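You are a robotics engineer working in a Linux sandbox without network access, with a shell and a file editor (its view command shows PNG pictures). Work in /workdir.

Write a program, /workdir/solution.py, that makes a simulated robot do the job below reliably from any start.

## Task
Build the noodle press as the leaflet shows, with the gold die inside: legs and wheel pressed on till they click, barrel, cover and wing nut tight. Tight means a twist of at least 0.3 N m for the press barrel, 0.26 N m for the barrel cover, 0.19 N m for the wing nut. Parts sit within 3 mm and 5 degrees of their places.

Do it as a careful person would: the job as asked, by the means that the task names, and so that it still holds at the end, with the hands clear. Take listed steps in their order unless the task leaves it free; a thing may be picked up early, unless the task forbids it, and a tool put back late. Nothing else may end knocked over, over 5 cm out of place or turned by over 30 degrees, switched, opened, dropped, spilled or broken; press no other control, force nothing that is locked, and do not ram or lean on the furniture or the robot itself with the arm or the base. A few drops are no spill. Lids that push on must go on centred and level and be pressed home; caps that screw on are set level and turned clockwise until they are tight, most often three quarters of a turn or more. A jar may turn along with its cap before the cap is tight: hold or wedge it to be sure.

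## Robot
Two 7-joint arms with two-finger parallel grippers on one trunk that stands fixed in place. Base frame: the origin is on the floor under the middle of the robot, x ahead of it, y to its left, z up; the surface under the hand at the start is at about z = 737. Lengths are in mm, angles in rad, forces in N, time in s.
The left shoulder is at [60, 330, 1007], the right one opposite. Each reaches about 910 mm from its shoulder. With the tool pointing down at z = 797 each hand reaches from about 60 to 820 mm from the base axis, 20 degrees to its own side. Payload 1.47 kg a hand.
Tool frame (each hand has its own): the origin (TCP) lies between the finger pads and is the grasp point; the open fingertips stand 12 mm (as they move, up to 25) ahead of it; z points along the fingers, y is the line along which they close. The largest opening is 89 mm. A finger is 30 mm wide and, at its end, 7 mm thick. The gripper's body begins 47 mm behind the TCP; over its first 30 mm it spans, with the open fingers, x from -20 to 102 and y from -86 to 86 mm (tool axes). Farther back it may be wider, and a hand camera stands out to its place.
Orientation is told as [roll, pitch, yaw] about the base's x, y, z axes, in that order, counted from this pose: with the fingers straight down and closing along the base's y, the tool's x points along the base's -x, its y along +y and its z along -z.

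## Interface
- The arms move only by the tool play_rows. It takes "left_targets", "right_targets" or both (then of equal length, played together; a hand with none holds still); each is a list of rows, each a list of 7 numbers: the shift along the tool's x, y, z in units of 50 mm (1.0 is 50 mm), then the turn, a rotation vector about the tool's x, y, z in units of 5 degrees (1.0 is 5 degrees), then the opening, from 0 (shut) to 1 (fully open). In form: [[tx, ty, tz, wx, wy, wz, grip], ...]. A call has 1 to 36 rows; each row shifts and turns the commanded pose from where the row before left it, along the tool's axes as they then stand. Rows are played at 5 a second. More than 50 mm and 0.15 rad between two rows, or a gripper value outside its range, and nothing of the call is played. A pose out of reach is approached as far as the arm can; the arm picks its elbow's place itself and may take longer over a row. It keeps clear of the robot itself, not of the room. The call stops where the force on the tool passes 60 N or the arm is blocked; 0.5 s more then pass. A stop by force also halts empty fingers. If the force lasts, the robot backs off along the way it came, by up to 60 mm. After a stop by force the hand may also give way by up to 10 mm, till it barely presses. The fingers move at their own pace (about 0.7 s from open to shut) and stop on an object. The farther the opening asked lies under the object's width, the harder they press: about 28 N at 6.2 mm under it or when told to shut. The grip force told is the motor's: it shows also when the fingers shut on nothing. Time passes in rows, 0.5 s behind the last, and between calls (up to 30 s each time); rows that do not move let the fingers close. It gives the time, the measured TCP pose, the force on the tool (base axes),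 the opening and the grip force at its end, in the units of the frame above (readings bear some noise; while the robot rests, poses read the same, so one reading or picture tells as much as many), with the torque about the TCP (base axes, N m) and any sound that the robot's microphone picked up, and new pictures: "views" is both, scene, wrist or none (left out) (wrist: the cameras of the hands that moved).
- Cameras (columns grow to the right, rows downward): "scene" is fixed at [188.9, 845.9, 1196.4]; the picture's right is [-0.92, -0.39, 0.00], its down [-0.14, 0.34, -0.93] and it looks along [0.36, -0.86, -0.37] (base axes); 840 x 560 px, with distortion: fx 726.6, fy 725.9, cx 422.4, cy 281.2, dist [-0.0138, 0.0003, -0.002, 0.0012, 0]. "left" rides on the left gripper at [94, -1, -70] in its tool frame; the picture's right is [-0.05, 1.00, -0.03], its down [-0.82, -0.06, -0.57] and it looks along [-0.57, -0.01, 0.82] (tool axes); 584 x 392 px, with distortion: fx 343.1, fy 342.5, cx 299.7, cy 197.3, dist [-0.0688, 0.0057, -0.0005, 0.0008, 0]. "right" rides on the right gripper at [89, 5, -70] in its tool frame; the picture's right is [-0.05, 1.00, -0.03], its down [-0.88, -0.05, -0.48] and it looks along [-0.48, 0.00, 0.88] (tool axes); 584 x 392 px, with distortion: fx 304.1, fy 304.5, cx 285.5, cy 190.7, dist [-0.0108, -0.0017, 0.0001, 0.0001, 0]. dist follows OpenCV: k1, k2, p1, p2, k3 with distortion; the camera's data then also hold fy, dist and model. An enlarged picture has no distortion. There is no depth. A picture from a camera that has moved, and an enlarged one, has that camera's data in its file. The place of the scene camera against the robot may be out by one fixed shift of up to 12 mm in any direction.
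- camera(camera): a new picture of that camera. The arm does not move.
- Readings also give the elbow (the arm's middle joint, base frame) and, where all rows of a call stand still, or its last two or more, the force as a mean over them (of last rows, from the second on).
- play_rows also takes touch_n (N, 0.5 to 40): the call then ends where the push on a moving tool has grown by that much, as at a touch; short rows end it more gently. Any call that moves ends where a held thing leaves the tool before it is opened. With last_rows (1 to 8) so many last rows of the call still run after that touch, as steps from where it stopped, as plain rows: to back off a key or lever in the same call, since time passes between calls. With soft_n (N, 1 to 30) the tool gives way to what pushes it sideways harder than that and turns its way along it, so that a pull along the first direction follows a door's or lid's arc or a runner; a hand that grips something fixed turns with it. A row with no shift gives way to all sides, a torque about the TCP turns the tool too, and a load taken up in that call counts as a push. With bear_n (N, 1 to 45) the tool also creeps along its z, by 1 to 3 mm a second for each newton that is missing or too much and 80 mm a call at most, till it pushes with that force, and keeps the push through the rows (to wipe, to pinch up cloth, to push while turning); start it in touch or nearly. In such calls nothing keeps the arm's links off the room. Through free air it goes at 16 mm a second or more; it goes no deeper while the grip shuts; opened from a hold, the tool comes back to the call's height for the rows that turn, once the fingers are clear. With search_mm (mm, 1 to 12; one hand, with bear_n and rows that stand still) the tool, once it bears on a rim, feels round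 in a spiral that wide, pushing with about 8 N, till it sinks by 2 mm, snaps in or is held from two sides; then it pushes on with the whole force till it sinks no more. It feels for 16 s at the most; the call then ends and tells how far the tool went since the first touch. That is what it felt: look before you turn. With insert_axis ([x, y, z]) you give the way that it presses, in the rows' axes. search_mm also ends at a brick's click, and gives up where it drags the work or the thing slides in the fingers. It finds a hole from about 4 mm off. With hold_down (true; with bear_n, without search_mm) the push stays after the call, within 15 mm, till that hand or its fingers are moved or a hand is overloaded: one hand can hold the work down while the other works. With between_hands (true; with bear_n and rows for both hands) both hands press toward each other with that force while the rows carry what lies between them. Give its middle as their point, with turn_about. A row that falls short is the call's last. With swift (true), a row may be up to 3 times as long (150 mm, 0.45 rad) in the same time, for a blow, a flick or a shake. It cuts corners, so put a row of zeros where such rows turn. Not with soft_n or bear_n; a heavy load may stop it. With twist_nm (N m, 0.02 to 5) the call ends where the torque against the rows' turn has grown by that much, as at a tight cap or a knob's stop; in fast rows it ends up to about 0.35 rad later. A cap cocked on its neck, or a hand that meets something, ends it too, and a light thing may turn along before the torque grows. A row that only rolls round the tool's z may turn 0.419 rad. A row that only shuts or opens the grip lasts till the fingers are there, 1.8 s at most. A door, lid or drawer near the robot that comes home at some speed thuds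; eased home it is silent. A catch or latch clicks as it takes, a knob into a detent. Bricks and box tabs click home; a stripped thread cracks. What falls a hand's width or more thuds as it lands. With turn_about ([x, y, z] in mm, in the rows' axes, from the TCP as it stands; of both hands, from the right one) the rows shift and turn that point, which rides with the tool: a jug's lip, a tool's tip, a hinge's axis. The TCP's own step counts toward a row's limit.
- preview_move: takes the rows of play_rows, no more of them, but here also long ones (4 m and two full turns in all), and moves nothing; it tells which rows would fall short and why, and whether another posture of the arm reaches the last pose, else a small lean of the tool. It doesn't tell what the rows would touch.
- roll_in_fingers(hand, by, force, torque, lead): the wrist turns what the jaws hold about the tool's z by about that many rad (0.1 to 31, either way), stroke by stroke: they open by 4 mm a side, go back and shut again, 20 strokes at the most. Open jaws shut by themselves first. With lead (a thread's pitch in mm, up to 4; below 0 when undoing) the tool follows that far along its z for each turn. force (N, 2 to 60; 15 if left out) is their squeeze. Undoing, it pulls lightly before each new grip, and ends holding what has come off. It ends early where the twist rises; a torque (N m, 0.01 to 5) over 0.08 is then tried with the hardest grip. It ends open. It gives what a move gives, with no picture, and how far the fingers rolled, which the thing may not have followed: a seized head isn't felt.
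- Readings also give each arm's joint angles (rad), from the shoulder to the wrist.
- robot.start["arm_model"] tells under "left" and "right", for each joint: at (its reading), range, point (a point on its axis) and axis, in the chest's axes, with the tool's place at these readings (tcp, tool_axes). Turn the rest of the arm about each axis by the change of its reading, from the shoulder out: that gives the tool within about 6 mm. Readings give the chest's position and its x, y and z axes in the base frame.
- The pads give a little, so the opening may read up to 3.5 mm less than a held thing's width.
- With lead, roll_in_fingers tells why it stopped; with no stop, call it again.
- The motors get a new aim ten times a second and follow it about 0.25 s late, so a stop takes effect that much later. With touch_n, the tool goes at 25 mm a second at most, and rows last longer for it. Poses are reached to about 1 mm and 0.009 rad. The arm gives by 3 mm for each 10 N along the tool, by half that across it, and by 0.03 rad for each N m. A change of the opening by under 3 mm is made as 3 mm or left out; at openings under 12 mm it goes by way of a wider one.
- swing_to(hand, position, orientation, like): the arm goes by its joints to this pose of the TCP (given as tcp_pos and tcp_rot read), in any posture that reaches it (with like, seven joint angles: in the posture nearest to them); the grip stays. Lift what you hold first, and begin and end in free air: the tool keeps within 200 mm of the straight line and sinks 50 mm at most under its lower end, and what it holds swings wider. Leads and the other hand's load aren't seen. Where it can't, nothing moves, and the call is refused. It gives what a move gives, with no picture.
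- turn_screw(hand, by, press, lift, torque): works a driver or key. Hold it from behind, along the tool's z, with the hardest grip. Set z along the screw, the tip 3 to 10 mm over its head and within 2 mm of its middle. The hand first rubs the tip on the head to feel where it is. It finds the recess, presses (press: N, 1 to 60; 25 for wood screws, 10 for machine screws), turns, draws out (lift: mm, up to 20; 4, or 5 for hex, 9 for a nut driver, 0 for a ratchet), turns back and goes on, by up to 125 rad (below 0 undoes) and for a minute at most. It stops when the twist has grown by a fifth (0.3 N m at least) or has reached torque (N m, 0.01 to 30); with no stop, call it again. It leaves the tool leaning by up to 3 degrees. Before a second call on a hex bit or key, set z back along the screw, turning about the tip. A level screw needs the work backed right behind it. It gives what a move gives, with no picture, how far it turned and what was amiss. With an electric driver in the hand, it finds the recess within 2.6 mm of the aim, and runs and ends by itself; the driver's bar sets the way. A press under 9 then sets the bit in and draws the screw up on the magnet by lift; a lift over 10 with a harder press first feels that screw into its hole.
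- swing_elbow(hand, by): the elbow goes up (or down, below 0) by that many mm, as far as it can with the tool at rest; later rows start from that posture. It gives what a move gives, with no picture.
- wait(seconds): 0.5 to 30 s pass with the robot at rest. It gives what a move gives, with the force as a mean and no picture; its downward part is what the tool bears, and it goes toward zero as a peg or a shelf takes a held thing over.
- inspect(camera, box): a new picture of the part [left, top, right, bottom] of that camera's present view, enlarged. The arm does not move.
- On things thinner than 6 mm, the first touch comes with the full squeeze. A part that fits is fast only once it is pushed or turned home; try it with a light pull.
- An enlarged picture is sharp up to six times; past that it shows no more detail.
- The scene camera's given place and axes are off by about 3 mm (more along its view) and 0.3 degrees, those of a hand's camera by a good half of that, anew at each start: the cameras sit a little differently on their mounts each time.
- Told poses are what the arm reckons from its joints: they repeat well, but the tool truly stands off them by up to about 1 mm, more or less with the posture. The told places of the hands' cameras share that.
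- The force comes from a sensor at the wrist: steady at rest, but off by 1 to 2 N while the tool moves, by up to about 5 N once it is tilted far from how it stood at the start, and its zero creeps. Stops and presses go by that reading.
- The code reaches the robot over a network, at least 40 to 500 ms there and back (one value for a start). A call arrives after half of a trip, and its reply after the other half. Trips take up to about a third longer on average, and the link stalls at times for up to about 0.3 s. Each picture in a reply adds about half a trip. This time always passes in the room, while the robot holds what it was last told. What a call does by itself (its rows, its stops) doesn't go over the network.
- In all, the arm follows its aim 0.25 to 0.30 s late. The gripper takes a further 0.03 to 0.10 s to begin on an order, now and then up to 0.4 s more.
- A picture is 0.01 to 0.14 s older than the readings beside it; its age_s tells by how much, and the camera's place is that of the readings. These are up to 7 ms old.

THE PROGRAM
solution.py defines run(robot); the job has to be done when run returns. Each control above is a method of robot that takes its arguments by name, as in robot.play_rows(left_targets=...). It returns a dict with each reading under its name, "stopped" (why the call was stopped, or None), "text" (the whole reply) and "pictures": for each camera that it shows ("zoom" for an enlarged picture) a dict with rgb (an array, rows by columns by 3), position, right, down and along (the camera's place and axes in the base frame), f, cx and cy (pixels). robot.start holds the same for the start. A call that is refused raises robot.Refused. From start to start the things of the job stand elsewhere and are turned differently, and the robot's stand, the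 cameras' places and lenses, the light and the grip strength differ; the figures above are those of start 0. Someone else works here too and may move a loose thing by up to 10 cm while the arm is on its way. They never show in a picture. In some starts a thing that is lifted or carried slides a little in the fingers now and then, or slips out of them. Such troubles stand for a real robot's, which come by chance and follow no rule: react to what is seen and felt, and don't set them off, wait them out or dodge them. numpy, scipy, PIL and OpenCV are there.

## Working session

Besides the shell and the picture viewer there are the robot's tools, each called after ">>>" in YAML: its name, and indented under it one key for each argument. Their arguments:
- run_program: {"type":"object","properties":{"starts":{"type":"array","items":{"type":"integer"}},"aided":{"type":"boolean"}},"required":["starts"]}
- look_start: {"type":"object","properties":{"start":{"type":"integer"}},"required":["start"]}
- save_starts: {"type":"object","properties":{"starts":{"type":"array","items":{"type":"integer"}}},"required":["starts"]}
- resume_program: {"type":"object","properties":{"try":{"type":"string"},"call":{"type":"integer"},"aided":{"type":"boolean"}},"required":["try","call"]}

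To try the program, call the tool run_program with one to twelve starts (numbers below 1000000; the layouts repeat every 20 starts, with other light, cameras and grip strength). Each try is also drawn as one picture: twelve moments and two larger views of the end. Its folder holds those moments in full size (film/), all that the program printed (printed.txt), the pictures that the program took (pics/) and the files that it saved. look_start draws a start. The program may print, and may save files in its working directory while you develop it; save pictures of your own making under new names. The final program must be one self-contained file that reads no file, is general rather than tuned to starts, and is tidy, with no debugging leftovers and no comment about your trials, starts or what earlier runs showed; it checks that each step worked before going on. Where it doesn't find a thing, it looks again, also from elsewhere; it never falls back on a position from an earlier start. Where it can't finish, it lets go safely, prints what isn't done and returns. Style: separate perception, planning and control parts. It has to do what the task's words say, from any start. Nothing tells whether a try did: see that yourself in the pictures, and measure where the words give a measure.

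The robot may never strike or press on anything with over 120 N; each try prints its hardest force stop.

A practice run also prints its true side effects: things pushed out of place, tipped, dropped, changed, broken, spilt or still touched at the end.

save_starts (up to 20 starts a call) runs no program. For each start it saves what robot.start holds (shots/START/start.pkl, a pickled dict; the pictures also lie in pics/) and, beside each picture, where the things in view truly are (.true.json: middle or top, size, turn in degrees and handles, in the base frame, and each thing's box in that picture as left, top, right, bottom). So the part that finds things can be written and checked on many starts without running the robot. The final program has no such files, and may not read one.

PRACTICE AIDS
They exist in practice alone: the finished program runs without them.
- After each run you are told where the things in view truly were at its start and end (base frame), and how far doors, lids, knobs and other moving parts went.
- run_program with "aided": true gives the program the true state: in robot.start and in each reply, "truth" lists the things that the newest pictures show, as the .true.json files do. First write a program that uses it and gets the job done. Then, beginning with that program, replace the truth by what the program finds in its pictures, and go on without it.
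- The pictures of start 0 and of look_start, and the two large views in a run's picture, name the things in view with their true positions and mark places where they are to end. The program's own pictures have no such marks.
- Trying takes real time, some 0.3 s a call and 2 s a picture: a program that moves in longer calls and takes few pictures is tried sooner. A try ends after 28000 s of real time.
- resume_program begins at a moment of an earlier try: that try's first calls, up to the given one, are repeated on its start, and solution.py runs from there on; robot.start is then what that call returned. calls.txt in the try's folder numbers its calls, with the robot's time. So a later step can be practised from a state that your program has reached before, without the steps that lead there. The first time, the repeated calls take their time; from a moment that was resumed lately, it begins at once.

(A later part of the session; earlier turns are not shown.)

```bash
cd /workdir; cat src/50_job.py
```

```text
# ======================================================================================
# The job
# ======================================================================================

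TOLD_SURFACE = 737.0
ATTEMPTS = 5


class Lookout:
    """Moves the cameras about to find the parts, and keeps the scene up to date."""

    def __init__(self, hands, planner):
        self.hands, self.planner = hands, planner
        self.uncalibrated = set(HANDS)

    @property
    def scene(self):
        return self.planner.scene

    def calibrate(self, arm):
        if arm.hand in self.uncalibrated:
            views = [arm.look(arm.tool([(3, 47 * side, 0)]), 30) for side in (1, -1)]
            if arm.camera.calibrate(views, arm.tool, arm.opening):
                self.uncalibrated.remove(arm.hand)

    def overview(self, centre, tiles):
        """Views of the whole board, from its front and from behind."""
        views = []
        for hand, from_behind in itertools.product(HANDS, (False, True)):
            arm = self.hands.use(hand)
            self.hands.raise_to(arm, self.planner.station(hand, arm.camera.mount, centre, from_behind))
            arm.set_opening(FULL_OPENING)
            self.calibrate(arm)
            views += arm.scan(tiles)
        return views

    def survey(self):
        """Finds the base and the parts."""
        base = find_base([view for arm in self.hands.arms.values() for view in arm.scan(1)], TOLD_SURFACE)
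        ahead = np.mean([arm.tool.p for arm in self.hands.arms.values()], 0) * (1, 1, 0) + (150, 0, TOLD_SURFACE)
        base = base or find_base(self.overview(Pose(ahead, turn(-np.pi / 2 * Z)), 1), TOLD_SURFACE)
        if base is None:
            raise Setback("the press's base is nowhere to be seen")
        views = self.overview(base.pose, 3)
        self.planner.scene = Scene(fit_base(fit_base(base, views, 3), views, 1))
        self.seek(list(STEPS), views)
        self.scene.note_stands()
        self.gauge()

    def gauge(self):
        """Touches the base: its height then tells the size of the kit."""
        grasp = self.planner.over(self.scene.base.pose.p, 0)
        arm = self.hands.travel(grasp.hand, grasp.pick.backed(100))
        view = arm.look(self.scene.base.corners, 8)
        base = track([self.scene.base], view, freedom(3, 0, 0.02), self.scene.others("base"))
        arm.asked = 0
        arm.move([grasp.pick.shifted(base.pose.p - self.scene.base.pose.p).backed(9)], stride=18, rest=1)
        if arm.push(-18 * Z, 3, stride=1):
            sight = base.middle - view.camera.p
            growth = (arm.tool(Z * fingertip(0)) - base.pose.p)[2] / (base.pose.p - view.camera.p)[2]
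            base = moved(base, np.r_[growth * sight, 0, 0, 0, growth])
        arm.move([arm.tool.backed(40)])
        self.scene.things = {name: rescaled(thing, base.scale) for name, thing in self.scene.things.items()}
        self.scene.things["base"] = base

    def circle(self, name, thing, distance):
        """Brings the nearer hand to two places from which it sees the thing, and yields its arm at each."""
        arm, eyes = self.hands.use(self.planner.nearest_hand(thing.middle)), []
        for _ in range(2):
            pose = self.planner.viewpoint(arm.hand, arm.camera.mount, arm.joints, name, thing, distance, eyes)
            self.hands.travel(arm.hand, pose)
            eyes.append(pose(arm.camera.mount.p))
            yield arm

    def examine(self, name, guess):
        """Looks closely at a guessed part; enters it into the scene if it is there, and else strikes it out."""
        self.scene.things[name] = guess
        views = [arm.look(guess.corners, 25) for arm in self.circle(name, guess, 175 + 1.2 * guess.extent)]
        thing = self.scene.recognise(name, guess, views)
        del self.scene.things[name]
        if thing:
            self.scene.things[name] = self.scene.above_ground(thing)
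            if thing.shape is NUT:
                self.scene.note_peg(thing, views)
        return bool(thing)

    def seek(self, names, views):
        """Searches the views for these parts, and has a closer look at what is doubtful."""
        examined = []
        for name, thing in self.scene.identify(names, views):
            new = all(apart(thing, other) for other in examined if other.shape is thing.shape)
            if name not in self.scene.things and new and sum(other.shape is thing.shape for other in examined) < 4:
                examined.append(thing)
                self.examine(name, thing)

    def locate(self, name):
        """A part as it lies now: where it last was, or else near there, or else anywhere."""
        def confirmed():
            return name in self.scene.things and self.examine(name, self.scene.things[name])

        last = self.scene.things.get(name)
        if confirmed():
            return
        if last:
            self.seek([name], [view for arm in self.circle(name, last, 330) for view in arm.scan(3)])
            if confirmed():
                return
        self.seek([name], self.overview(self.scene.base.pose, 3))
        if not confirmed():
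            raise Setback("it is nowhere to be seen")

    def recheck(self, arm, name):
        """Has a last look at a part from where the arm is; gives how far it is from where it was thought to be."""
        known = self.scene.things[name]
        seen = track([known], arm.look(known.corners, 10), loose(known, 2, 0.01), self.scene.others(name))
        if seen.score < 0.4 or norm(seen.middle - known.middle) > 8:
            raise Setback("it is no longer where it was")
        self.scene.things[name] = seen
        return seen.middle - known.middle

    def seat(self, arm, step, cover):
        """A part's seat as the arm's camera sees it past the cover."""
        things, shift = self.scene.things, np.zeros(3)
        centre = self.scene.seat(step).pose.p
        for name, spread, reach in zip(step.on, (1.5, (0.7, 0.7, 0.3)), (5, 2)):
            known = things[name].shifted(shift)
            view = arm.look(known.corners[norm((known.corners - centre)[:, :2], axis=1) < 85], 6)
            seen = track([known], view, freedom(spread, 0, 0.01 * bool(known.shape.period)),
                         [cover, *(things[key] for key in things if key not in (name, step.name))], reach)
            if seen.score < 0.35:
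                raise Setback(f"the {name} is not where it was")
            shift, things[name] = seen.middle - things[name].middle, seen
        return self.scene.seat(step)

    def load(self, arm):
        """The thing that the arm holds, as its camera sees it."""
        held = arm.held
        seen = track_held(held, arm.look(np.vstack([held.corners, held.corners - 15 * Z]), 6), arm.tool)
        if seen.score < 0.4:
            raise Setback("it isn't in the fingers as it should be")
        arm.hold(seen)
        return seen


class Assembly:
    """Takes the leaflet's steps one after the other."""

    def __init__(self, robot):
        self.link, self.planner = Link(robot), Planner(robot.start)
        self.hands = Hands(self.link, self.planner)
        self.lookout = Lookout(self.hands, self.planner)
        self.taken_at, self.failed = None, []

    @property
    def scene(self):
        return self.planner.scene

    def build(self):
        left = list(STEPS.values())
        try:
            self.lookout.survey()
            while left:
                self.persist(self.mount, left[0])
                if left[0].twist:
                    self.persist(self.tighten, left[0])
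                del left[0]
        except Setback as setback:
            print(f"Stopped at the {left[0].name}: {setback}. Not done: {', '.join(step.name for step in left)}.")
        for hand in HANDS:
            with contextlib.suppress(Setback):
                self.hands.park(hand)

    def persist(self, action, step):
        """Tries an action a few times, with the hands emptied after each setback."""
        self.failed = []
        for attempt in range(1, ATTEMPTS + 1):
            try:
                return action(step)
            except Setback:
                self.empty_hands(step)
                if attempt == ATTEMPTS:
                    raise

    def empty_hands(self, step):
        """Puts back what a hand still holds; what it has lost is taken to lie under it."""
        for arm in self.hands.arms.values():
            if arm.load and arm.opening > 2.5:
                with contextlib.suppress(Setback):
                    self.hands.travel(arm.hand, self.taken_at.shifted(HOVER * Z))
                    arm.push(-(HOVER + 1) * Z, 3, stride=3)
            if arm.load:
                held = arm.held
                fall = (held.corners[:, 2] - self.scene.ground(held.corners)).min()
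                self.scene.things[step.name] = held.shifted(-fall * (fall > 15) * Z)
                arm.release()

    def mount(self, step):
        """Brings a part to its seat, and presses it home if it clicks."""
        self.lookout.locate(step.name)
        clicks = self.link.clicks
        if not self.scene.is_seated(step):
            grasp = self.planner.transfer(step, self.failed)
            arm = self.reach_for(step.name, grasp)
            self.take(arm, step.name, grasp)
            self.place(arm, step, grasp.place)
            self.check(arm, step)
        if step.clicks and self.link.clicks == clicks:
            self.tamp(step)

    def reach_for(self, name, grasp):
        """Brings the open fingers round a part."""
        if grasp.hand is None:
            raise Setback("no hand can get at it")
        self.failed.append(grasp.pick)
        arm = self.hands.use(grasp.hand)
        arm.asked = grasp.opening
        self.hands.travel(arm.hand, grasp.pick.backed(STANDOFF))
        pick = grasp.pick.shifted(self.lookout.recheck(arm, name))
        arm.move([pick.backed(STANDOFF - 10)], stride=8)
        if arm.play([pick], stride=5, touch_n=6) and pick.local(arm.tool.p)[2] < -2.5:
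            arm.move([pick.backed(STANDOFF)], stride=12)
            raise Setback("something is in the fingers' way")
        return arm

    def close_on(self, arm, name, width):
        arm.set_opening(width - GRIPS[STEPS[name].shape].squeeze)
        if not -4.5 < arm.opening - width < 2:
            arm.set_opening(width + ROOM)
            arm.move([arm.tool.backed(STANDOFF)], stride=12)
            raise Setback("the fingers missed it")

    def take(self, arm, name, grasp):
        self.close_on(arm, name, grasp.width)
        self.failed.pop()
        self.taken_at, thing = arm.tool, self.scene.things.pop(name)
        arm.hold(thing.shifted(-arm.tool.local(thing.middle)[1] * arm.tool.R[:, 1]))
        arm.move([arm.tool.shifted(22 * Z)], stride=6)

    def place(self, arm, step, pose):
        """Carries the load to its seat, lines it up by sight, sets it in and lets go."""
        hover = (step.entry * self.scene.base.scale + HOVER) * Z
        self.hands.travel(arm.hand, pose.shifted(hover))
        for _ in range(3):
            held = self.lookout.load(arm)
            pose = lined_up(arm.tool, held, self.lookout.seat(arm, step, held))
            if self.insert(arm, step, pose):
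                self.scene.things[step.name] = arm.held
                arm.release()
                arm.move([arm.tool.backed(STANDOFF + 10)], stride=14, rest=2)
                return
            arm.relax()
            arm.move([arm.tool.shifted((pose.p + hover - arm.tool.p) * Z)], stride=8, rest=2)
        raise Setback("it doesn't go into its seat")

    def insert(self, arm, step, pose):
        """Lowers the load until the tool is at the pose, feeling for the way in; tells whether it got there."""
        def gap():
            return arm.tool(arm.load.pose.p)[2] - pose(arm.load.pose.p)[2]

        clicks, entry = self.link.clicks, step.entry * arm.load.scale + 3
        arm.move([pose.shifted(min(entry + 15, gap()) * Z)], stride=10)
        arm.settle(pose.shifted(entry * Z), arm.load.pose.p)
        arm.tare()
        arm.push(-(gap() + 10) * Z, 3)
        for reach in (0, 2.5, 4):
            if gap() > step.slack and reach:
                arm.feel_for_hole(reach)
            if gap() > step.slack:
                arm.push(-(gap() + 10) * Z, 4)
        if gap() > step.slack:
            return False
        for force in (10, 20, 32) if step.clicks else ():
            if self.link.clicks == clicks:
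                arm.push(-(step.slack + 0.4 * force) * Z, force)
                arm.relax()
        return True

    def check(self, arm, step):
        """Makes sure by sight that a part sits in its seat."""
        placed = self.scene.things[step.name]
        seat = self.lookout.seat(arm, step, placed)
        guesses = [placed.upright().shifted(seat.pose.p - placed.upright().pose.p), placed]
        seen = track(guesses, arm.look(placed.corners, 10), loose(placed, 1.5, 0.03), self.scene.others(step.name))
        self.scene.things[step.name] = seen
        if seen.score < 0.4 or not self.scene.is_seated(step):
            raise Setback("it doesn't sit as it should")
        self.scene.things[step.name] = seen.upright()

    def tamp(self, step):
        """Presses a part home from above with the fingertips."""
        thing, clicks = self.scene.things[step.name], self.link.clicks
        grasp = self.planner.over(thing.point(thing.shape.height * Z), 13 if thing.shape is WHEEL else 0)
        arm = self.hands.travel(grasp.hand, grasp.pick.backed(HOVER))
        arm.set_opening(grasp.width)
        arm.tare()
        arm.play([grasp.pick.backed(-5)], stride=3, touch_n=5)
        for force in (25, 40, 40):
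            if self.link.clicks == clicks:
                arm.push(-20 * Z, force)
        arm.move([grasp.pick.backed(STANDOFF)], stride=14)

    def tighten(self, step):
        """Screws a part down, stroke by stroke, until it takes well over the twist that is asked for."""
        grasp = self.planner.stroke(step.name, HANDS)
        arm = self.reach_for(step.name, grasp)
        for _ in range(16):
            arm.tare()
            self.close_on(arm, step.name, grasp.width)
            thing, start = self.scene.things[step.name], arm.tool
            tight = arm.twist(thing.middle, grasp.arc, 1.5 * step.twist)
            spin = turn(Z * heading((arm.tool.R @ start.R.T)[:, 0]))
            self.scene.things[step.name] = thing.at(thing.pose.turned(spin, thing.middle).shifted((arm.tool.p - start.p) * Z))
            arm.release()
            if tight:
                break
            grasp = self.planner.stroke(step.name, [arm.hand])
            arm.move(self.planner.arms[arm.hand].sweep(arm.tool, arm.joints, grasp.pick)[::-2][::-1], roll=0.3, swift=True)
        arm.move([arm.tool.backed(STANDOFF)], stride=14, rest=2)
        self.lookout.recheck(arm, step.name)
        if not tight:
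            raise Setback("it doesn't get tight")


def run(robot):
    Assembly(robot).build()
```

```bash
cd /workdir; cat dev/mk.sh dev/harness.py dev/extra.py dev/sub.py dev/lib.py
```

```text
#!/bin/bash
cd /workdir; cat src/*.py > solution.py; [ "$1" = final ] || cat dev/harness.py "$@" >> solution.py; python -c "import ast;ast.parse(open('solution.py').read())"; wc -l solution.py

# ---- dev harness ----
import pickle, time, traceback
_L=open('log.txt','w',buffering=1); _S=dict(n=0,truth={},ev=[],t0=time.time(),clock=0,shots=0)
def _f(v,d=1): return '['+' '.join('%.*f'%(d,x) for x in np.ravel(v))+']'
def _log(*a): print(*a,file=_L)
def _truth(n,t):
    key=n.split()[0] if 'die' in n or 'leg' in n else {'barrel':'press barrel'}.get(n,n)
    c=[k for k in _S['truth'] if key in k['name']]
    return min(c,key=lambda k:norm(k['centre']-t.middle)) if c else None
def _th(n,t):
    if t is None: return 'None'
    k=_truth(n,t); s='%s %.2f %s t%.1f'%(n,t.score,_f(t.middle),t.tilt/DEG)
    return s+(' err%s T%d'%(_f(t.middle-k['centre']),k['tilt']) if k else '')
def _pk(t): return t and (t.shape.name,t.pose.p,t.pose.R,t.scale,t.score)
def _pv(v): return dict(id=v.id,cam=(v.camera.p,v.camera.R),f=v.f,c=v.centre+.5,fingers=[_pk(f) for f in v.fingers])
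_EV=open('events.pkl','wb')
def _ev(**k): pickle.dump(dict(k,call=_S['n'],truth=_S['truth']),_EV); _EV.flush()
def _wrap(owner,name):
    def deco(fn):
        old=owner[name] if isinstance(owner,dict) else getattr(owner,name); new=lambda *a,**k:fn(old,*a,**k)
        owner.__setitem__(name,new) if isinstance(owner,dict) else setattr(owner,name,new)
    return deco
@_wrap(Link,'call')
def _(old,self,control,**a):
    try: r=old(self,control,**a)
    except Setback as e: _log('  REFUSED',control,e); raise
    _S['n']+=1; _S['clock']=self.readings.get('clock',0)
    if control=='inspect': _S['truth']=r.get('truth') or []; return r
    h=a.get('hand') or ('left' if 'left_targets' in a else 'right'); rows=np.array(a.get(h+'_targets',[[0]*7]))
    ex={k:v for k,v in r.items() if not k.startswith(('left_','right_','chest')) and k not in('text','truth','pictures','clock') and v is not None}
    _log('  .',_S['n'],r.get('clock'),control[:4],h[0],len(rows),*['%s=%s'%(k,v if np.isscalar(v) else _f(v)) for k,v in a.items() if 'targets' not in k and k not in('hand','like','orientation','position')],_f(r[h+'_tcp_pos']),_f(r[h+'_tcp_rot'],3),'F',_f(r[h+'_contact_force']),'T',_f(r[h+'_wrist_torque'],2),'w',r[h+'_grip_width'],r[h+'_grip_force'],'q',_f(r[h+'_joint angles']),ex or '')
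    return r
@_wrap(Arm,'picture')
def _(old,self,box):
    v=old(self,box); v.id=_S['n']; return v
@_wrap(Setback,'__init__')
def _(old,self,*a): _log('!! SETBACK',*a); _S.setdefault('setbacks',[]).append('%s@%d: %s'%(_S.get('step'),_S['n'],a[0][:60])); old(self,*a)
@_wrap(globals(),'track')
def _(old,g,view,spread,others,reach=6.):
    t=old(g,view,spread,others,reach); n=t.shape.name
    if n in('die','leg'): n=_S['step'] if n in _S['step'] else 'gold die'
    _log(' track',view.id,_th(n,t),'moved',_f(t.middle-g[0].middle)); _ev(kind='track',name=n,step=_S.get('step'),guess=_pk(g[0]),thing=_pk(t),views=[_pv(view)],others=[_pk(o) for o in others],spread=spread); return t
@_wrap(Scene,'recognise')
def _(old,self,n,g,views):
    t=old(self,n,g,views); _log(' recognise',[v.id for v in views],_th(n,t),'guess',_f(g.middle),t and _f(colour(t,views,self.others(n)[1:]),2)); _ev(kind='recognise',name=n,guess=_pk(g),thing=_pk(t),views=[_pv(v) for v in views],scene={k:_pk(o) for k,o in self.things.items()}); return t
@_wrap(Scene,'identify')
def _(old,self,names,views):
    _ev(kind='identify',names=names,views=[_pv(v) for v in views],scene={k:_pk(o) for k,o in self.things.items()})
    d=old(self,names,views); _log(' identify base',_f(self.base.pose.p),'%.4f'%self.base.scale,[(n,round(self.things[n].score,2)) for n in names if n in self.things],'doubt',[(n,round(t.score,2),_f(t.middle,0)) for n,t in d[:6]]); return d
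@_wrap(Lookout,'gauge')
def _(old,self): old(self); _log(' gauge',_f(self.scene.base.pose.p),'%.4f'%self.scene.base.scale)
def _tell(g,t):
    if not g.hand: return 'NONE'
    h=t.pose.inverse()@g.pick; q=g.pick.local(t.point(Z*(GRIPS[t.shape].low+GRIPS[t.shape].high)/2))
    return '%s cost %.1f lean %.0f x %.0f bite %.1f arc %.0f'%(g.hand,g.cost,np.arctan2(h.R[2,0],-h.R[2,2])/DEG,q[0],fingertip(g.width)-q[2],g.arc/DEG)
@_wrap(Planner,'transfer')
def _(old,self,step,*a):
    _ev(kind='transfer',name=step.name,scene={k:_pk(o) for k,o in self.scene.things.items()})
    g=old(self,step,*a); _log(' plan',_tell(g,self.scene.things[step.name])); return g
@_wrap(Planner,'stroke')
def _(old,self,n,*a,**k): g=old(self,n,*a,**k); _log(' stroke',_tell(g,self.scene.things[n])); return g
@_wrap(Assembly,'insert')
def _(old,self,arm,step,pose):
    _log(' insert to',_f(pose.p)); r=old(self,arm,step,pose); _log(' inserted',r,'off',_f(arm.tool(arm.load.pose.p)-pose(arm.load.pose.p))); return r
@_wrap(Assembly,'persist')
def _(old,self,action,step):
    _S['step']=step.name; _log('==',step.name,action.__name__,'call',_S['n'],'clock',_S['clock'],'real %.0f'%(time.time()-_S['t0']))
    _ev(kind='state',name=step.name,scene={k:_pk(o) for k,o in self.scene.things.items()},cams={h:((a.camera.mount.p,a.camera.mount.R),(a.camera.correction.p,a.camera.correction.R)) for h,a in self.hands.arms.items()})
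    return old(self,action,step)
@_wrap(Scene,'is_seated')
def _(old,self,step):
    r=old(self,step); d=self.things[step.name].middle-self.seat(step).middle
    if norm(d)<30: _log(' seated',r,_f(d))
    return r
@_wrap(globals(),'run')
def _(old,robot):
    try: old(robot)
    except Exception: _log(traceback.format_exc()); print(traceback.format_exc()[-700:])
    print('clock',_S['clock'],'real %.0f'%(time.time()-_S['t0']),'calls',_S['n'],_S.get('setbacks',[])[:12])
ATTEMPTS=3
def _twist(self,centre,arc,torque):
    def go(a,step,**k):
        poses=[self.tool.turned(turn(-b*Z),centre) for b in np.linspace(0,a,int(a/step)+2)[1:]]; return self.play(poses,**k)
    t0=self.read('wrist_torque')[2]; n=int(np.ceil(arc/1.2)); _S['strokes']=_S.get('strokes',0)+(_S['step']=='wing nut')
    for k in range(n):
        st=go(arc/n,.1,bear_n=4,twist_nm=.15)
        if st or abs(self.read('wrist_torque')[2]-t0)>.2:
            _log(' fine'); self.play([],rest=2)
            for j in range(14):
                go(.05 if j<8 else .12,.03,rest=1)
                if abs(self.read('wrist_torque')[2]-t0)>torque: self.play([],rest=5); return True
                if abs(self.joints[6])>2.9: break
            return False
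    self.picture([0,0,583,391]); _log(' truth',[(t['name'],t['centre'][2],t['yaw']) for t in _S['truth'] if t['centre'][2]>820])
    return _S['strokes']>=7
Arm.twist=_twist
def sub(f,a,b,n=1):
    import glob
    f=f if '/' in f else glob.glob(f'/workdir/src/{f}*.py')[0]
    s=open(f).read(); assert s.count(a)==n,(f,a,s.count(a)); open(f,'w').write(s.replace(a,b))
def between(f,a,b,new):
    """replace from the start of a up to (not including) b"""
    import glob
    f=f if '/' in f else glob.glob(f'/workdir/src/{f}*.py')[0]
    s=open(f).read(); assert s.count(a)==1,(f,a,s.count(a)); i=s.index(a); j=s.index(b,i+len(a)) if b else len(s)
    open(f,'w').write(s[:i]+new+s[j:])
import glob,pickle,sys,time,json,os
sys.path.insert(0,'/workdir/dev')
from mont import mont
from truths import truth
for _f in sorted(glob.glob('/workdir/src/*.py')): exec(compile(open(_f).read(),_f,'exec'))
np.set_printoptions(precision=2,suppress=True,linewidth=170)
def campose(p):
    u,_,v=np.linalg.svd(np.c_[p['right'],p['down'],p['along']]); return Pose(np.array(p['position'],float),u@v)
def draw(view,things,others=(),k=1,crop=None,shift=False):
    im=cv2.resize(view.rgb,None,fx=k,fy=k,interpolation=cv2.INTER_CUBIC)
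    for t in things:
        P,T=t.edges(view.camera.p,[*[o for o in others if o is not t],*view.fingers])
        if not len(P): continue
        u,n=view.trace(t,P,T)
        if shift: u=u+view.best_shift(u,n,6)
        o,w=view.match(u,n); z=view.pixels_per_mm(t.middle)
        for a,b,c in zip(u,o,w):
            if abs(a).max()<5000: cv2.circle(im,tuple(np.rint((a+.5)*k-.5).astype(int).tolist()),1 if k>1 else 0,(0,255,0) if c>0 and abs(b)<max(1,.3*z) else (255,0,255),-1)
    if crop:
        c=view.project(things[0].middle)*k; r=things[0].extent*view.pixels_per_mm(things[0].middle)*k*1.15
        M=np.array([[1,0,r-c[0]],[0,1,r-c[1]]])*crop/2/r; im=cv2.warpAffine(im,M,(crop,crop),flags=cv2.INTER_AREA)
    return im
def logviews(run,tag,cal=None):
    L=pickle.load(open(f'/workdir/runs/{run}/log.pkl','rb')); cal=cal or pickle.load(open('/workdir/dev/cal7.pkl','rb'))
    return [View(p,campose(p)@Pose(cal[h][:3],turn(cal[h][3:]))) for t,h,p,_ in L if t==tag]
def section(v,t,r,h0,h1,res):
    ex=unit(np.cross(t.middle-v.camera.p,t.pose.axis)); xs=np.arange(-r,r,res); hs=np.arange(h1,h0,-res)
    P=t.pose.p+t.scale*(xs[None,:,None]*ex+hs[:,None,None]*t.pose.axis); u=v.project(P).astype(np.float32)
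    im=cv2.remap(v.rgb,u[...,0],u[...,1],cv2.INTER_CUBIC); im=(255*(im/255.)**.75).astype(np.uint8)
    for s in t.shape.solids:
        if isinstance(s,Lathe):
            for a,b in s.profile:
                for sg in(-1,1): cv2.circle(im,(int((sg*a+r)/res+.5),int((h1-b)/res+.5)),1,(0,255,0),-1)
    return im
def xray(t,V,r0,r1,h0,h1,res=.15):
    rs=np.arange(r0,r1,res); hs=np.arange(h1,h0,-res); a=np.linspace(0,2*np.pi,72,endpoint=False); M=0
    for v in V:
        P,T=t.edges(v.camera.p); u,n=v.trace(t,P,T)
        tt=fit(t,[v],freedom([1,1,.01],0,axes=turn_onto(Z,unit(t.middle-v.camera.p))),reach=1.5,slack=.01)
        Rr,H,A=np.meshgrid(rs,hs,a); P=np.c_[(Rr*np.cos(A)).ravel(),(Rr*np.sin(A)).ravel(),H.ravel()]; T=np.c_[-np.sin(A).ravel(),np.cos(A).ravel(),0*H.ravel()]
        u,n=v.trace(tt,P,T); M=M+v.support(u,n,.9).reshape(Rr.shape).mean(2)/len(V)
    M=ndimage.gaussian_filter(M,.7); pk=np.argwhere((M==ndimage.maximum_filter(M,(7,5)))&(M>.27)); pk=sorted(pk.tolist(),key=lambda q:-M[q[0],q[1]])[:12]
    return ' '.join('(%.1f,%.1f):%.2f'%(rs[j],hs[i],M[i,j]) for i,j in pk)
def survey(s):
    d=pickle.load(open(glob.glob(f'/workdir/runs/01[123]_start{s}/survey.pkl')[0],'rb'))
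    for e in d['log']: e[2]['rgb']=cv2.imdecode(e[2].pop('png'),1)
    return d
def surveyviews(s,cal=True):
    d=survey(s); st=d['start']; V={}
    for h in HANDS:
        cam=HandCamera(st['pictures'][h],Pose(np.array(st[h+'_tcp_pos']),Rotation.from_euler('xyz',st[h+'_tcp_rot']).as_matrix()@DOWN))
        E=[e for e in d['log'] if e[0]=='finger' and e[1]==h]
        if cal: assert cam.calibrate([cam.view(e[2],Pose(*e[3]),e[4]) for e in E],Pose(*E[0][3]),E[0][4])
        for e in d['log']:
            if e[1]==h: V.setdefault(e[0],[]).append(cam.view(e[2],Pose(*e[3]),e[4]))
        p=dict(st['pictures'][h]); K=np.array([[p['f'],0,p['cx']-.5],[0,p['fy'],p['cy']-.5],[0,0,1]]); K2=K.copy(); K2[1,1]=p['f']
        p['rgb']=cv2.undistort(p['rgb'],K,np.array(p['dist']),None,K2)
        V.setdefault('start',[]).append(cam.view(p,Pose(np.array(st[h+'_tcp_pos']),Rotation.from_euler('xyz',st[h+'_tcp_rot']).as_matrix()@DOWN),88.8))
    return V,d['truth']
def rims(obs,tol=.3):
    """obs: (view, thing, others) with the thing laid on that view; prints per rim dr, dh and support"""
    S=obs[0][1].shape; G={}
    for v,t,oth in obs:
        eye=t.pose.local(v.camera.p)/t.scale; lines=[]
        for i,so in enumerate(S.solids):
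            if isinstance(so,Lathe):
                for rim,(P,T) in zip(so.rims,so.creases(S.step)): lines.append(((i,)+tuple(map(float,rim)),P,T,np.cross(T,Z),Z))
                for P,T in so.outlines(eye,S.step): q=P-so.at; lines.append(((i,round(float(norm(q[:,:2],axis=1).mean()),2),'side%.0f'%q[:,2].mean()),P,T,unit(q*[1,1,0]),0*Z))
            else:
                ax=so.frame.axis
                for P,T in so.creases(S.step):
                    q=so.frame.local(P); hole=np.ptp(T,axis=0).max()>1; nm='hole%.0f'%(np.ptp(q[:,0])/2) if hole else 'edge%.0f'%(heading(T[0]@so.frame.R)/DEG) if len(P)>3 else 'corner'
                    lines.append(((min(i,2) if S is WHEEL else min(i,1) if S is NUT else i,nm,round(float(q[0,2]),2)),P,T,np.cross(T,ax),ax))
        for key,P,T,out,ax in lines:
            W=t.point(P); k=np.ones(len(P),bool)
            for o in(t,*oth,*v.fingers): k&=~o.hides(W,v.camera.p)
            u,n=v.trace(t,P,T); k&=v.shows(u)
            if k.sum()<1: continue
            z=v.pixels_per_mm(t.middle); o,w=v.match(u[k],n[k]); w=w*np.exp(-.5*(o/max(.8,tol*z))**2); g=pixel_gradients(v,W[k],n[k])@t.pose.R*t.scale
            G.setdefault(key,[]).append(np.c_[(g*out[k]).sum(1)/z,g@ax/z,o/z,w])
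    for key,rows in G.items():
        r=np.vstack(rows); w=r[:,3]
        if len(r)<5*len(obs): continue
        x=np.linalg.solve(r[:,:2].T@(r[:,:2]*w[:,None])+np.eye(2)*.02*w.sum()+1e-6*np.eye(2),r[:,:2].T@(w*r[:,2]))
        print('%s %+.2f %+.2f s%.2f n%d;'%(','.join(map(str,key)),*x,w.mean(),len(r)/len(obs)),end=' ')
    print()
def laid(t,v,oth=()): return fit(t,[v],freedom([2,2,.01],0,axes=turn_onto(Z,unit(t.middle-v.camera.p))),reach=1,others=oth,slack=.01)
def nearest_truth(n,t,T):
    key=n.split()[0] if 'die' in n or 'leg' in n else {'barrel':'press barrel'}.get(n,n)
    c=[k for k in T if key in k['name']]
    if not c: return None,999,0
    k=min(c,key=lambda k:norm(k['centre']-t.middle)); return k,norm(k['centre']-t.middle),t.tilt/DEG-k['tilt']
def unpack(e): return Thing(globals()[e[0].upper()],Pose(e[1],e[2]),e[3],e[4])
```

```bash
cd /workdir; ls runs/014_start9 | head; grep -n '==' runs/014_start9/log.txt; awk '/== leg 1/,/== leg 2/' runs/014_start9/log.txt | cut -c1-260
```

```text
calls.txt
events.pkl
film
film.png
log.txt
pics
printed.txt
solution.py
18:== black die mount call 57 clock 53.5 real 61
45:== white die mount call 80 clock 89.5 real 99
72:== bowl mount call 103 clock 123.8 real 138
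98:== leg 1 mount call 125 clock 163.7 real 180
129:== leg 2 mount call 152 clock 205.9 real 239
159:== leg 3 mount call 178 clock 246.3 real 298
192:== leg 4 mount call 207 clock 299.6 real 371
224:== collar plate mount call 235 clock 349.9 real 439
254:== gold die mount call 261 clock 395.2 real 485
281:== sealing ring mount call 284 clock 431.9 real 522
== leg 1 mount call 125 clock 163.7 real 180
  . 126 166.4 play r 8 [440.4 -48.2 913.9] [0.002 0.000 -2.623] F [0.1 -0.3 -0.2] T [0.04 0.02 -0.02] w 86.3 0.0 q [0.0 0.1 0.6 2.1 -0.1 1.0 0.2] {"right joints allow a turn about the tool's z of": [2.793, -3.84]}
  . 128 170.1 play r 14 [436.0 -90.7 913.2] [0.002 0.002 2.096] F [0.2 -0.2 0.0] T [0.04 0.03 -0.01] w 86.3 0.0 q [0.0 -0.0 0.5 2.2 0.0 0.9 1.6] {"right joints allow a turn about the tool's z of": [1.396, -4.538]}
 recognise [127, 129] leg 1 0.82 [416.4 -67.5 785.5] t0.3 err[-1.6 0.5 0.5] T0 guess [416.9 -67.1 785.2] [0.06 -0.06 -0.27]
 plan right cost 1.9 lean 0 x -0 bite 14.0 arc 0
  . 130 175.2 play r 18 [416.9 -66.4 862.0] [-0.007 0.000 -1.979] F [0.2 -0.4 0.0] T [0.06 0.02 -0.01] w 25.5 0.1 q [0.1 0.1 0.6 2.3 -0.1 0.8 -0.5] {"right joints allow a turn about the tool's z of": [3.491, -3.316]}
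 track 131 leg 1 0.84 [416.4 -67.5 786.3] t0.6 err[-1.6 0.5 1.3] T0 moved [0.0 0.0 0.8]
  . 132 176.5 play r 2 [416.2 -67.7 852.0] [-0.007 -0.002 -1.981] F [0.3 -0.4 0.0] T [0.06 0.05 -0.02] w 25.5 0.1 q [0.1 0.1 0.6 2.3 -0.1 0.8 -0.5] {"right joints allow a turn about the tool's z of": [3.491, -2.618]}
  . 133 179.0 play r 9 touch_n=6 [416.8 -68.1 807.0] [-0.007 -0.002 -1.981] F [0.1 -0.3 -0.2] T [0.05 0.02 -0.02] w 25.5 0.0 q [0.0 0.2 0.6 2.3 -0.2 0.6 -0.4] {"right joints allow a turn about the tool's z of": [3.491, -3.316]}
  . 134 180.0 play r 1 [416.8 -68.0 807.0] [-0.004 -0.009 -1.981] F [0.0 -0.3 0.4] T [0.08 0.03 -0.02] w 15.6 28.3 q [0.0 0.2 0.6 2.3 -0.2 0.7 -0.4] {"right joints allow a turn about the tool's z of": [3.491, -3.316]}
  . 135 181.5 play r 4 [416.5 -67.6 828.8] [-0.004 -0.009 -1.981] F [0.1 -0.6 -0.5] T [0.08 0.03 -0.03] w 15.6 28.0 q [0.0 0.2 0.6 2.3 -0.1 0.7 -0.4] {"right joints allow a turn about the tool's z of": [3.491, -3.316]}
  . 136 185.8 play r 18 [595.3 -237.8 850.8] [-0.004 0.000 2.576] F [0.1 -0.3 -0.2] T [0.04 0.02 -0.03] w 15.6 27.9 q [-0.1 0.4 0.3 1.9 -0.1 0.9 0.8] {"right joints allow a turn about the tool's z of": [2.443, -4.363]}
 track 137 leg 1 0.84 [594.9 -236.9 828.1] t0.8 err[-1.1 1.1 0.1] T1 moved [-0.9 1.1 -2.0]
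 track 138 base 0.73 [549.0 -213.4 750.7] t0.0 moved [0.9 0.1 0.5]
 insert to [596.2 -239.3 807.1]
  . 139 187.3 play r 2 [597.0 -240.0 836.2] [-0.005 -0.013 2.576] F [0.3 -0.3 -0.4] T [0.04 0.05 -0.02] w 15.6 27.8 q [-0.1 0.4 0.2 1.9 -0.1 0.8 0.8] {"right joints allow a turn about the tool's z of": [2.443, -4.363]}
  . 140 188.5 play r 3 [595.8 -238.5 820.4] [-0.005 -0.013 2.576] F [0.3 -0.4 -0.2] T [0.06 0.05 -0.01] w 15.6 28.4 q [-0.1 0.4 0.2 1.9 -0.1 0.8 0.8] {"right joints allow a turn about the tool's z of": [2.967, -4.363]}
  . 141 189.6 play r 2 [595.9 -239.8 820.3] [-0.005 -0.013 2.576] F [0.2 -0.4 -0.5] T [0.07 0.03 -0.01] w 15.6 27.9 q [-0.1 0.4 0.2 1.9 -0.1 0.8 0.8] {"right joints allow a turn about the tool's z of": [2.443, -4.363]}
  . 142 190.6 play r 2 [596.0 -239.6 821.3] [-0.005 -0.013 2.576] F [0.3 -0.3 -0.4] T [0.05 0.04 -0.01] w 15.6 28.3 q [-0.1 0.4 0.2 1.9 -0.1 0.8 0.8] {"right joints allow a turn about the tool's z of": [2.443, -4.363]}
  . 143 193.5 play r 17 touch_n=3 [595.9 -239.7 808.3] [-0.005 -0.011 2.576] F [0.9 -0.4 0.2] T [0.06 0.07 -0.02] w 15.6 28.0 q [-0.1 0.5 0.2 1.9 -0.1 0.8 0.8] {'stopped': "stopped in row 12 (right hand): the force on the tool changed by as much as was asked; 
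  . 144 195.3 play r 6 touch_n=10 [596.5 -239.5 808.2] [-0.005 -0.013 2.576] F [0.2 -0.4 0.2] T [0.06 0.01 -0.02] w 15.6 28.1 q [-0.1 0.5 0.2 1.9 -0.1 0.8 0.8] {'stopped': "stopped in row 6 (right hand): the force on the tool changed by as much as was asked; t
  . 145 197.8 play r 9 touch_n=20 [596.6 -239.5 808.2] [-0.004 -0.013 2.576] F [-0.2 -0.5 1.0] T [0.04 0.03 -0.03] w 15.6 28.8 q [-0.0 0.5 0.2 1.9 -0.1 0.8 0.8] {'stopped': "stopped in row 9 (right hand): the force on the tool changed by as much as was asked; 
  . 146 201.1 play r 12 touch_n=32 [597.1 -239.6 804.5] [-0.002 -0.009 2.576] F [3.0 0.0 -3.6] T [0.02 0.03 -0.03] w 15.6 27.9 q [-0.0 0.5 0.2 1.9 -0.1 0.8 0.8] {'stopped': "stopped in row 12 (right hand): the force on the tool changed by as much as was asked;
  . 147 201.9 play r 1 [597.1 -239.7 804.5] [-0.002 -0.009 2.574] F [4.5 0.4 -2.6] T [0.03 0.09 -0.04] w 15.6 27.5 q [-0.0 0.5 0.2 1.9 -0.1 0.8 0.8] {"right joints allow a turn about the tool's z of": [2.967, -4.363]}
 inserted True off [1.1 -0.5 -2.6]
  . 148 202.8 play r 1 [597.1 -239.6 804.5] [-0.002 -0.009 2.574] F [2.2 0.0 -2.2] T [0.03 0.09 -0.04] w 15.6 28.1 q [-0.0 0.5 0.2 1.9 -0.1 0.8 0.8] {"right joints allow a turn about the tool's z of": [2.967, -4.363]}
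  . 149 203.8 play r 1 [597.1 -239.7 804.5] [-0.002 -0.009 2.574] F [0.3 -0.4 -0.1] T [0.06 0.04 -0.02] w 26.5 0.0 q [-0.0 0.5 0.2 1.9 -0.1 0.8 0.8] {"right joints allow a turn about the tool's z of": [2.967, -4.363]}
  . 150 205.9 play r 7 [598.1 -239.7 870.0] [0.001 -0.012 2.574] F [0.3 -0.3 0.1] T [0.06 0.04 -0.02] w 26.5 0.1 q [-0.1 0.4 0.2 1.9 -0.1 0.9 0.8] {"right joints allow a turn about the tool's z of": [2.443, -4.363]}
 track 151 base 0.71 [549.0 -213.2 750.8] t0.0 moved [0.1 0.1 0.1]
 track 152 leg 1 0.91 [596.6 -238.6 786.4] t0.7 err[-0.4 0.4 1.4] T0 moved [1.0 -0.5 1.9]
 seated True [1.0 -0.5 1.9]
== leg 2 mount call 152 clock 205.9 real 239
```

```bash
cd /workdir; awk '/== sealing ring/,0' runs/014_start9/log.txt | cut -c1-250 | head -50
```

```text
== sealing ring mount call 284 clock 431.9 real 522
  . 285 435.4 play r 11 [308.7 -430.2 1086.5] [0.002 0.005 3.140] F [0.3 0.0 0.3] T [0.01 0.04 -0.03] w 56.7 0.0 q [-0.3 -0.7 -0.1 2.3 -0.0 1.5 -0.3] {"right joints allow a turn about the tool's z of": [5.061, -4.363]}
  . 286 439.7 play l 14 [526.4 130.4 864.1] [-0.003 0.000 2.361] F [-0.1 0.1 -0.2] T [0.00 -0.02 0.00] w 88.9 0.0 q [0.0 0.3 0.4 2.0 -0.1 0.9 -0.3] {"left joints allow a turn about the tool's z of": [3.316, -3.491]}
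  . 288 443.4 play l 14 [536.0 156.5 862.9] [-0.002 -0.003 -2.358] F [-0.1 0.1 -0.2] T [-0.02 0.00 0.00] w 88.9 0.1 q [0.2 0.3 0.2 2.0 -0.1 0.9 1.2] {"left joints allow a turn about the tool's z of": [4.887, -1.92]}
 recognise [287, 289] sealing ring 0.85 [518.3 147.4 754.3] t0.8 err[0.3 0.4 1.3] T0 guess [517.8 147.5 752.5] [-0.70 0.65 -0.11]
 plan right cost 1.1 lean 0 x 0 bite 5.5 arc 0
  . 290 448.0 play l 12 [310.7 429.7 1085.3] [-0.002 0.000 3.140] F [-0.1 -0.2 0.0] T [0.04 -0.01 0.00] w 88.9 0.1 q [-0.0 -0.7 -0.2 2.3 -0.1 1.6 -0.2] {"left joints allow a turn about the tool's z of": [4.363, -5.061]}
  . 291 453.0 play r 21 [517.5 149.0 827.3] [0.011 0.008 -2.285] F [0.1 0.0 0.0] T [0.02 0.02 -0.03] w 66.8 0.1 q [0.5 0.9 0.5 1.3 -0.4 1.1 0.2] {"right joints allow a turn about the tool's z of": [3.142, -3.491]}
 track 292 ring 0.85 [516.7 146.9 753.1] t0.2 err[-1.3 -0.1 0.1] T0 moved [-1.7 -0.4 -1.2]
  . 293 454.2 play r 2 [515.6 147.0 814.1] [0.009 0.008 -2.285] F [-0.2 0.0 0.2] T [0.01 -0.03 -0.04] w 66.8 0.0 q [0.5 0.9 0.5 1.3 -0.5 1.1 0.2] {"right joints allow a turn about the tool's z of": [3.316, -3.491]}
  . 294 456.9 play r 10 touch_n=6 [516.1 146.6 768.8] [0.010 0.009 -2.294] F [-0.1 -0.1 0.0] T [0.03 -0.01 -0.02] w 66.8 0.1 q [0.5 0.9 0.5 1.3 -0.5 1.0 0.2] {"right joints allow a turn about the tool's z of": [3.316, -3.491]}
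  . 295 458.7 play r 1 [516.3 146.9 769.3] [0.012 0.009 -2.294] F [1.6 0.0 1.2] T [-0.03 -0.05 0.00] w 54.1 1.0 q [0.5 0.9 0.5 1.3 -0.5 1.0 0.2] {"right joints allow a turn about the tool's z of": [3.316, -3.491]}
  . 296 460.3 play r 4 [515.6 146.7 790.6] [0.009 0.009 -2.294] F [0.2 0.0 0.1] T [0.02 0.03 -0.04] w 54.1 0.2 q [0.5 0.9 0.5 1.3 -0.5 1.0 0.2] {"right joints allow a turn about the tool's z of": [3.316, -3.491]}
  . 297 465.8 play r 24 [551.5 -187.0 899.6] [0.003 -0.002 -2.138] F [-0.2 0.0 0.1] T [0.01 -0.04 -0.03] w 54.1 0.3 q [-0.3 0.2 0.6 2.0 -0.2 1.0 -0.6] {"right joints allow a turn about the tool's z of": [3.665, -2.967]}
 track 298 ring 0.68 [549.6 -189.5 878.9] t8.2 err[-3.4 -2.5 -4.1] T1 moved [-2.0 -2.6 -4.4]
 track 299 plate 0.72 [550.0 -188.3 825.7] t0.0 err[-2.0 0.7 0.7] T0 moved [0.1 -0.1 -0.3]
 track 300 gold die 0.89 [550.2 -187.9 837.5] t0.0 err[-0.8 0.1 0.5] T0 moved [0.1 -0.0 0.0]
 insert to [549.8 -187.3 860.4]
  . 301 468.5 play r 2 [549.9 -187.6 885.8] [0.051 0.134 -2.134] F [0.0 -0.2 0.0] T [0.05 0.00 -0.03] w 54.1 0.5 q [-0.3 0.2 0.6 2.2 -0.1 0.7 -0.7] {"right joints allow a turn about the tool's z of": [3.84, -2.967]}
  . 302 469.7 play r 3 [549.3 -186.3 871.3] [0.051 0.134 -2.134] F [-0.1 -0.2 0.1] T [0.05 -0.02 -0.03] w 54.1 0.8 q [-0.3 0.2 0.6 2.2 -0.1 0.7 -0.7] {"right joints allow a turn about the tool's z of": [3.84, -2.967]}
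  . 303 470.8 play r 2 [550.5 -187.4 871.2] [0.051 0.134 -2.134] F [-0.2 -0.2 0.1] T [0.06 -0.02 -0.02] w 54.1 0.1 q [-0.3 0.2 0.6 2.2 -0.1 0.7 -0.7] {"right joints allow a turn about the tool's z of": [3.84, -2.967]}
  . 304 471.9 play r 2 [549.7 -187.4 870.3] [0.051 0.134 -2.134] F [-0.1 0.0 -0.2] T [0.03 -0.02 -0.03] w 54.1 0.0 q [-0.3 0.2 0.6 2.2 -0.1 0.7 -0.7] {"right joints allow a turn about the tool's z of": [3.84, -2.967]}
  . 305 474.7 play r 14 touch_n=3 [549.8 -187.1 858.4] [0.049 0.135 -2.134] F [-0.9 -0.1 0.3] T [0.02 -0.01 -0.03] w 54.1 0.3 q [-0.3 0.2 0.6 2.2 -0.1 0.6 -0.7] {'stopped': "stopped in row 11 (right hand): the force on the tool changed by as much as 
 inserted True off [0.0 0.2 -2.0]
  . 306 475.7 play r 1 [549.8 -187.1 858.4] [0.049 0.135 -2.134] F [-0.2 -0.1 0.2] T [0.04 -0.03 -0.03] w 65.3 0.1 q [-0.3 0.2 0.6 2.2 -0.1 0.6 -0.7] {"right joints allow a turn about the tool's z of": [3.84, -2.967]}
  . 307 477.8 play r 7 [542.4 -192.7 923.2] [0.049 0.135 -2.134] F [-0.2 0.0 0.1] T [0.03 -0.02 -0.03] w 65.3 0.1 q [-0.3 0.1 0.6 2.1 0.0 0.8 -0.7] {"right joints allow a turn about the tool's z of": [3.84, -2.269]}
 track 308 plate 0.73 [549.7 -188.4 825.4] t0.0 err[-2.3 0.6 0.4] T0 moved [-0.2 -0.1 -0.3]
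 track 309 gold die 0.83 [549.5 -187.8 837.2] t0.0 err[-1.5 0.2 0.2] T0 moved [-0.4 0.2 -0.1]
 track 310 ring 0.65 [551.1 -185.3 838.9] t0.5 err[-1.9 0.7 -4.1] T9 moved [1.6 2.4 -0.4]
 seated False [1.6 2.4 -0.4]
!! SETBACK it doesn't sit as it should
  . 311 480.1 play r 4 [558.2 -164.1 954.9] [-0.004 0.005 -2.098] F [-0.2 -0.1 0.0] T [0.03 -0.02 -0.04] w 65.3 0.0 q [-0.3 0.2 0.6 1.8 -0.1 1.1 -0.6] {"right joints allow a turn about the tool's z of": [3.665, -2.967]}
  . 313 484.4 play r 16 [570.1 -198.4 954.5] [0.007 0.002 2.360] F [-0.1 -0.2 0.1] T [0.03 -0.01 -0.03] w 65.3 0.1 q [-0.1 0.2 0.4 1.8 -0.1 1.1 1.1] {"right joints allow a turn about the tool's z of": [1.92, -4.712]}
 recognise [312, 314] None guess [551.1 -185.3 838.9] None
  . 315 486.9 play r 6 [596.2 -254.9 1060.3] [0.000 -0.002 2.096] F [-0.1 -0.1 0.0] T [0.02 -0.01 -0.03] w 65.3 0.2 q [-0.1 0.2 0.3 1.5 -0.1 1.4 1.2] {"right joints allow a turn about the tool's z of": [1.745, -4.363]}
  . 325 492.2 play r 16 [606.9 -123.8 1059.9] [0.001 0.002 -2.361] F [-0.2 0.0 0.0] T [0.01 -0.03 -0.03] w 65.3 0.1 q [-0.1 0.5 0.6 1.3 -0.3 1.5 -0.3] {"right joints allow a turn about the tool's z of": [3.491, -2.967]}
 identify base [549.8 -188.3 755.2] 1.1921 [] doubt []
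  . 335 498.4 swin r 1 [310.3 -429.4 1087.2] [0.002 0.000 -3.138] F [-0.1 -0.1 0.1] T [0.04 -0.01 -0.02] w 65.3 0.1 q [-0.4 -0.7 0.0 2.3 -0.0 1.6 -0.4] 
  . 336 502.3 swin l 1 [383.8 51.9 1032.7] [0.000 0.295 0.389] F [-0.2 0.0 -0.3] T [0.00 -0.02 0.01] w 88.9 0.0 q [0.6 -0.0 0.0 1.9 0.2 1.5 -2.2] 
  . 337 503.2 play l 1 [383.9 51.9 1032.7] [0.002 0.295 0.389] F [-0.2 0.0 -0.3] T [-0.01 -0.02 0.01] w 88.9 0.1 q [0.6 -0.0 0.0 1.9 0.2 1.5 -2.2] {"left joints allow a turn about the tool's z of": [0.698, -5.236]}
  . 347 508.4 swin l 1 [617.6 2.3 1032.5] [-0.003 0.300 3.094] F [-0.6 0.1 -0.5] T [0.01 -0.09 0.00] w 88.9 0.0 q [0.6 0.4 0.0 1.4 -0.2 1.1 0.6] 
  . 348 509.4 play l 1 [617.5 2.5 1032.5] [-0.004 0.300 3.093] F [-0.6 -0.1 -0.5] T [0.02 -0.09 0.00] w 88.9 0.1 q [0.6 0.4 0.0 1.4 -0.2 1.1 0.6] {"left joints allow a turn about the tool's z of": [3.84, -2.618]}
  . 358 512.9 swin l 1 [309.8 430.6 1086.9] [0.000 0.000 3.142] F [-0.5 0.3 -0.2] T [-0.04 -0.07 -0.01] w 88.9 0.0 q [-0.4 -0.7 0.0 2.3 0.0 1.5 -0.4] 
  . 359 516.6 swin r 1 [361.9 -408.3 1039.7] [0.002 0.295 -0.485] F [-0.2 -0.1 0.4] T [0.01 -0.06 -0.04] w 65.3 0.0 q [-0.3 -0.3 -0.0 2.1 0.1 1.6 -3.0] 
  . 360 517.7 play r 1 [361.8 -408.3 1039.7] [0.002 0.295 -0.487] F [-0.3 0.0 0.3] T [0.00 -0.06 -0.04] w 88.9 0.0 q [-0.3 -0.3 -0.0 2.1 0.1 1.6 -3.0] {"right joints allow a turn about the tool's z of": [6.283, -0.175]}
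  . 370 523.2 swin r 1 [601.4 -386.1 1038.8] [0.000 0.296 3.096] F [-0.3 -0.1 0.0] T [0.05 -0.05 -0.02] w 88.9 0.1 q [-0.2 -0.0 0.1 1.9 0.0 0.9 -0.1] 
  . 371 524.0 play r 1 [601.2 -386.3 1038.9] [0.000 0.296 3.096] F [-0.2 0.0 0.1] T [0.04 -0.03 -0.03] w 88.9 0.1 q [-0.2 -0.0 0.1 1.9 0.0 0.9 -0.1] {"right joints allow a turn about the tool's z of": [3.142, -2.967]}
 identify base [549.8 -188.3 755.2] 1.1921 [] doubt []
!! SETBACK it is nowhere to be seen
  . 381 532.3 swin r 1 [309.5 -430.0 1087.4] [0.005 0.007 3.141] F [-0.2 -0.2 0.0] T [0.04 -0.01 -0.04] w 88.9 0.0 q [-0.4 -0.7 0.0 2.3 0.0 1.5 -0.4] 
```

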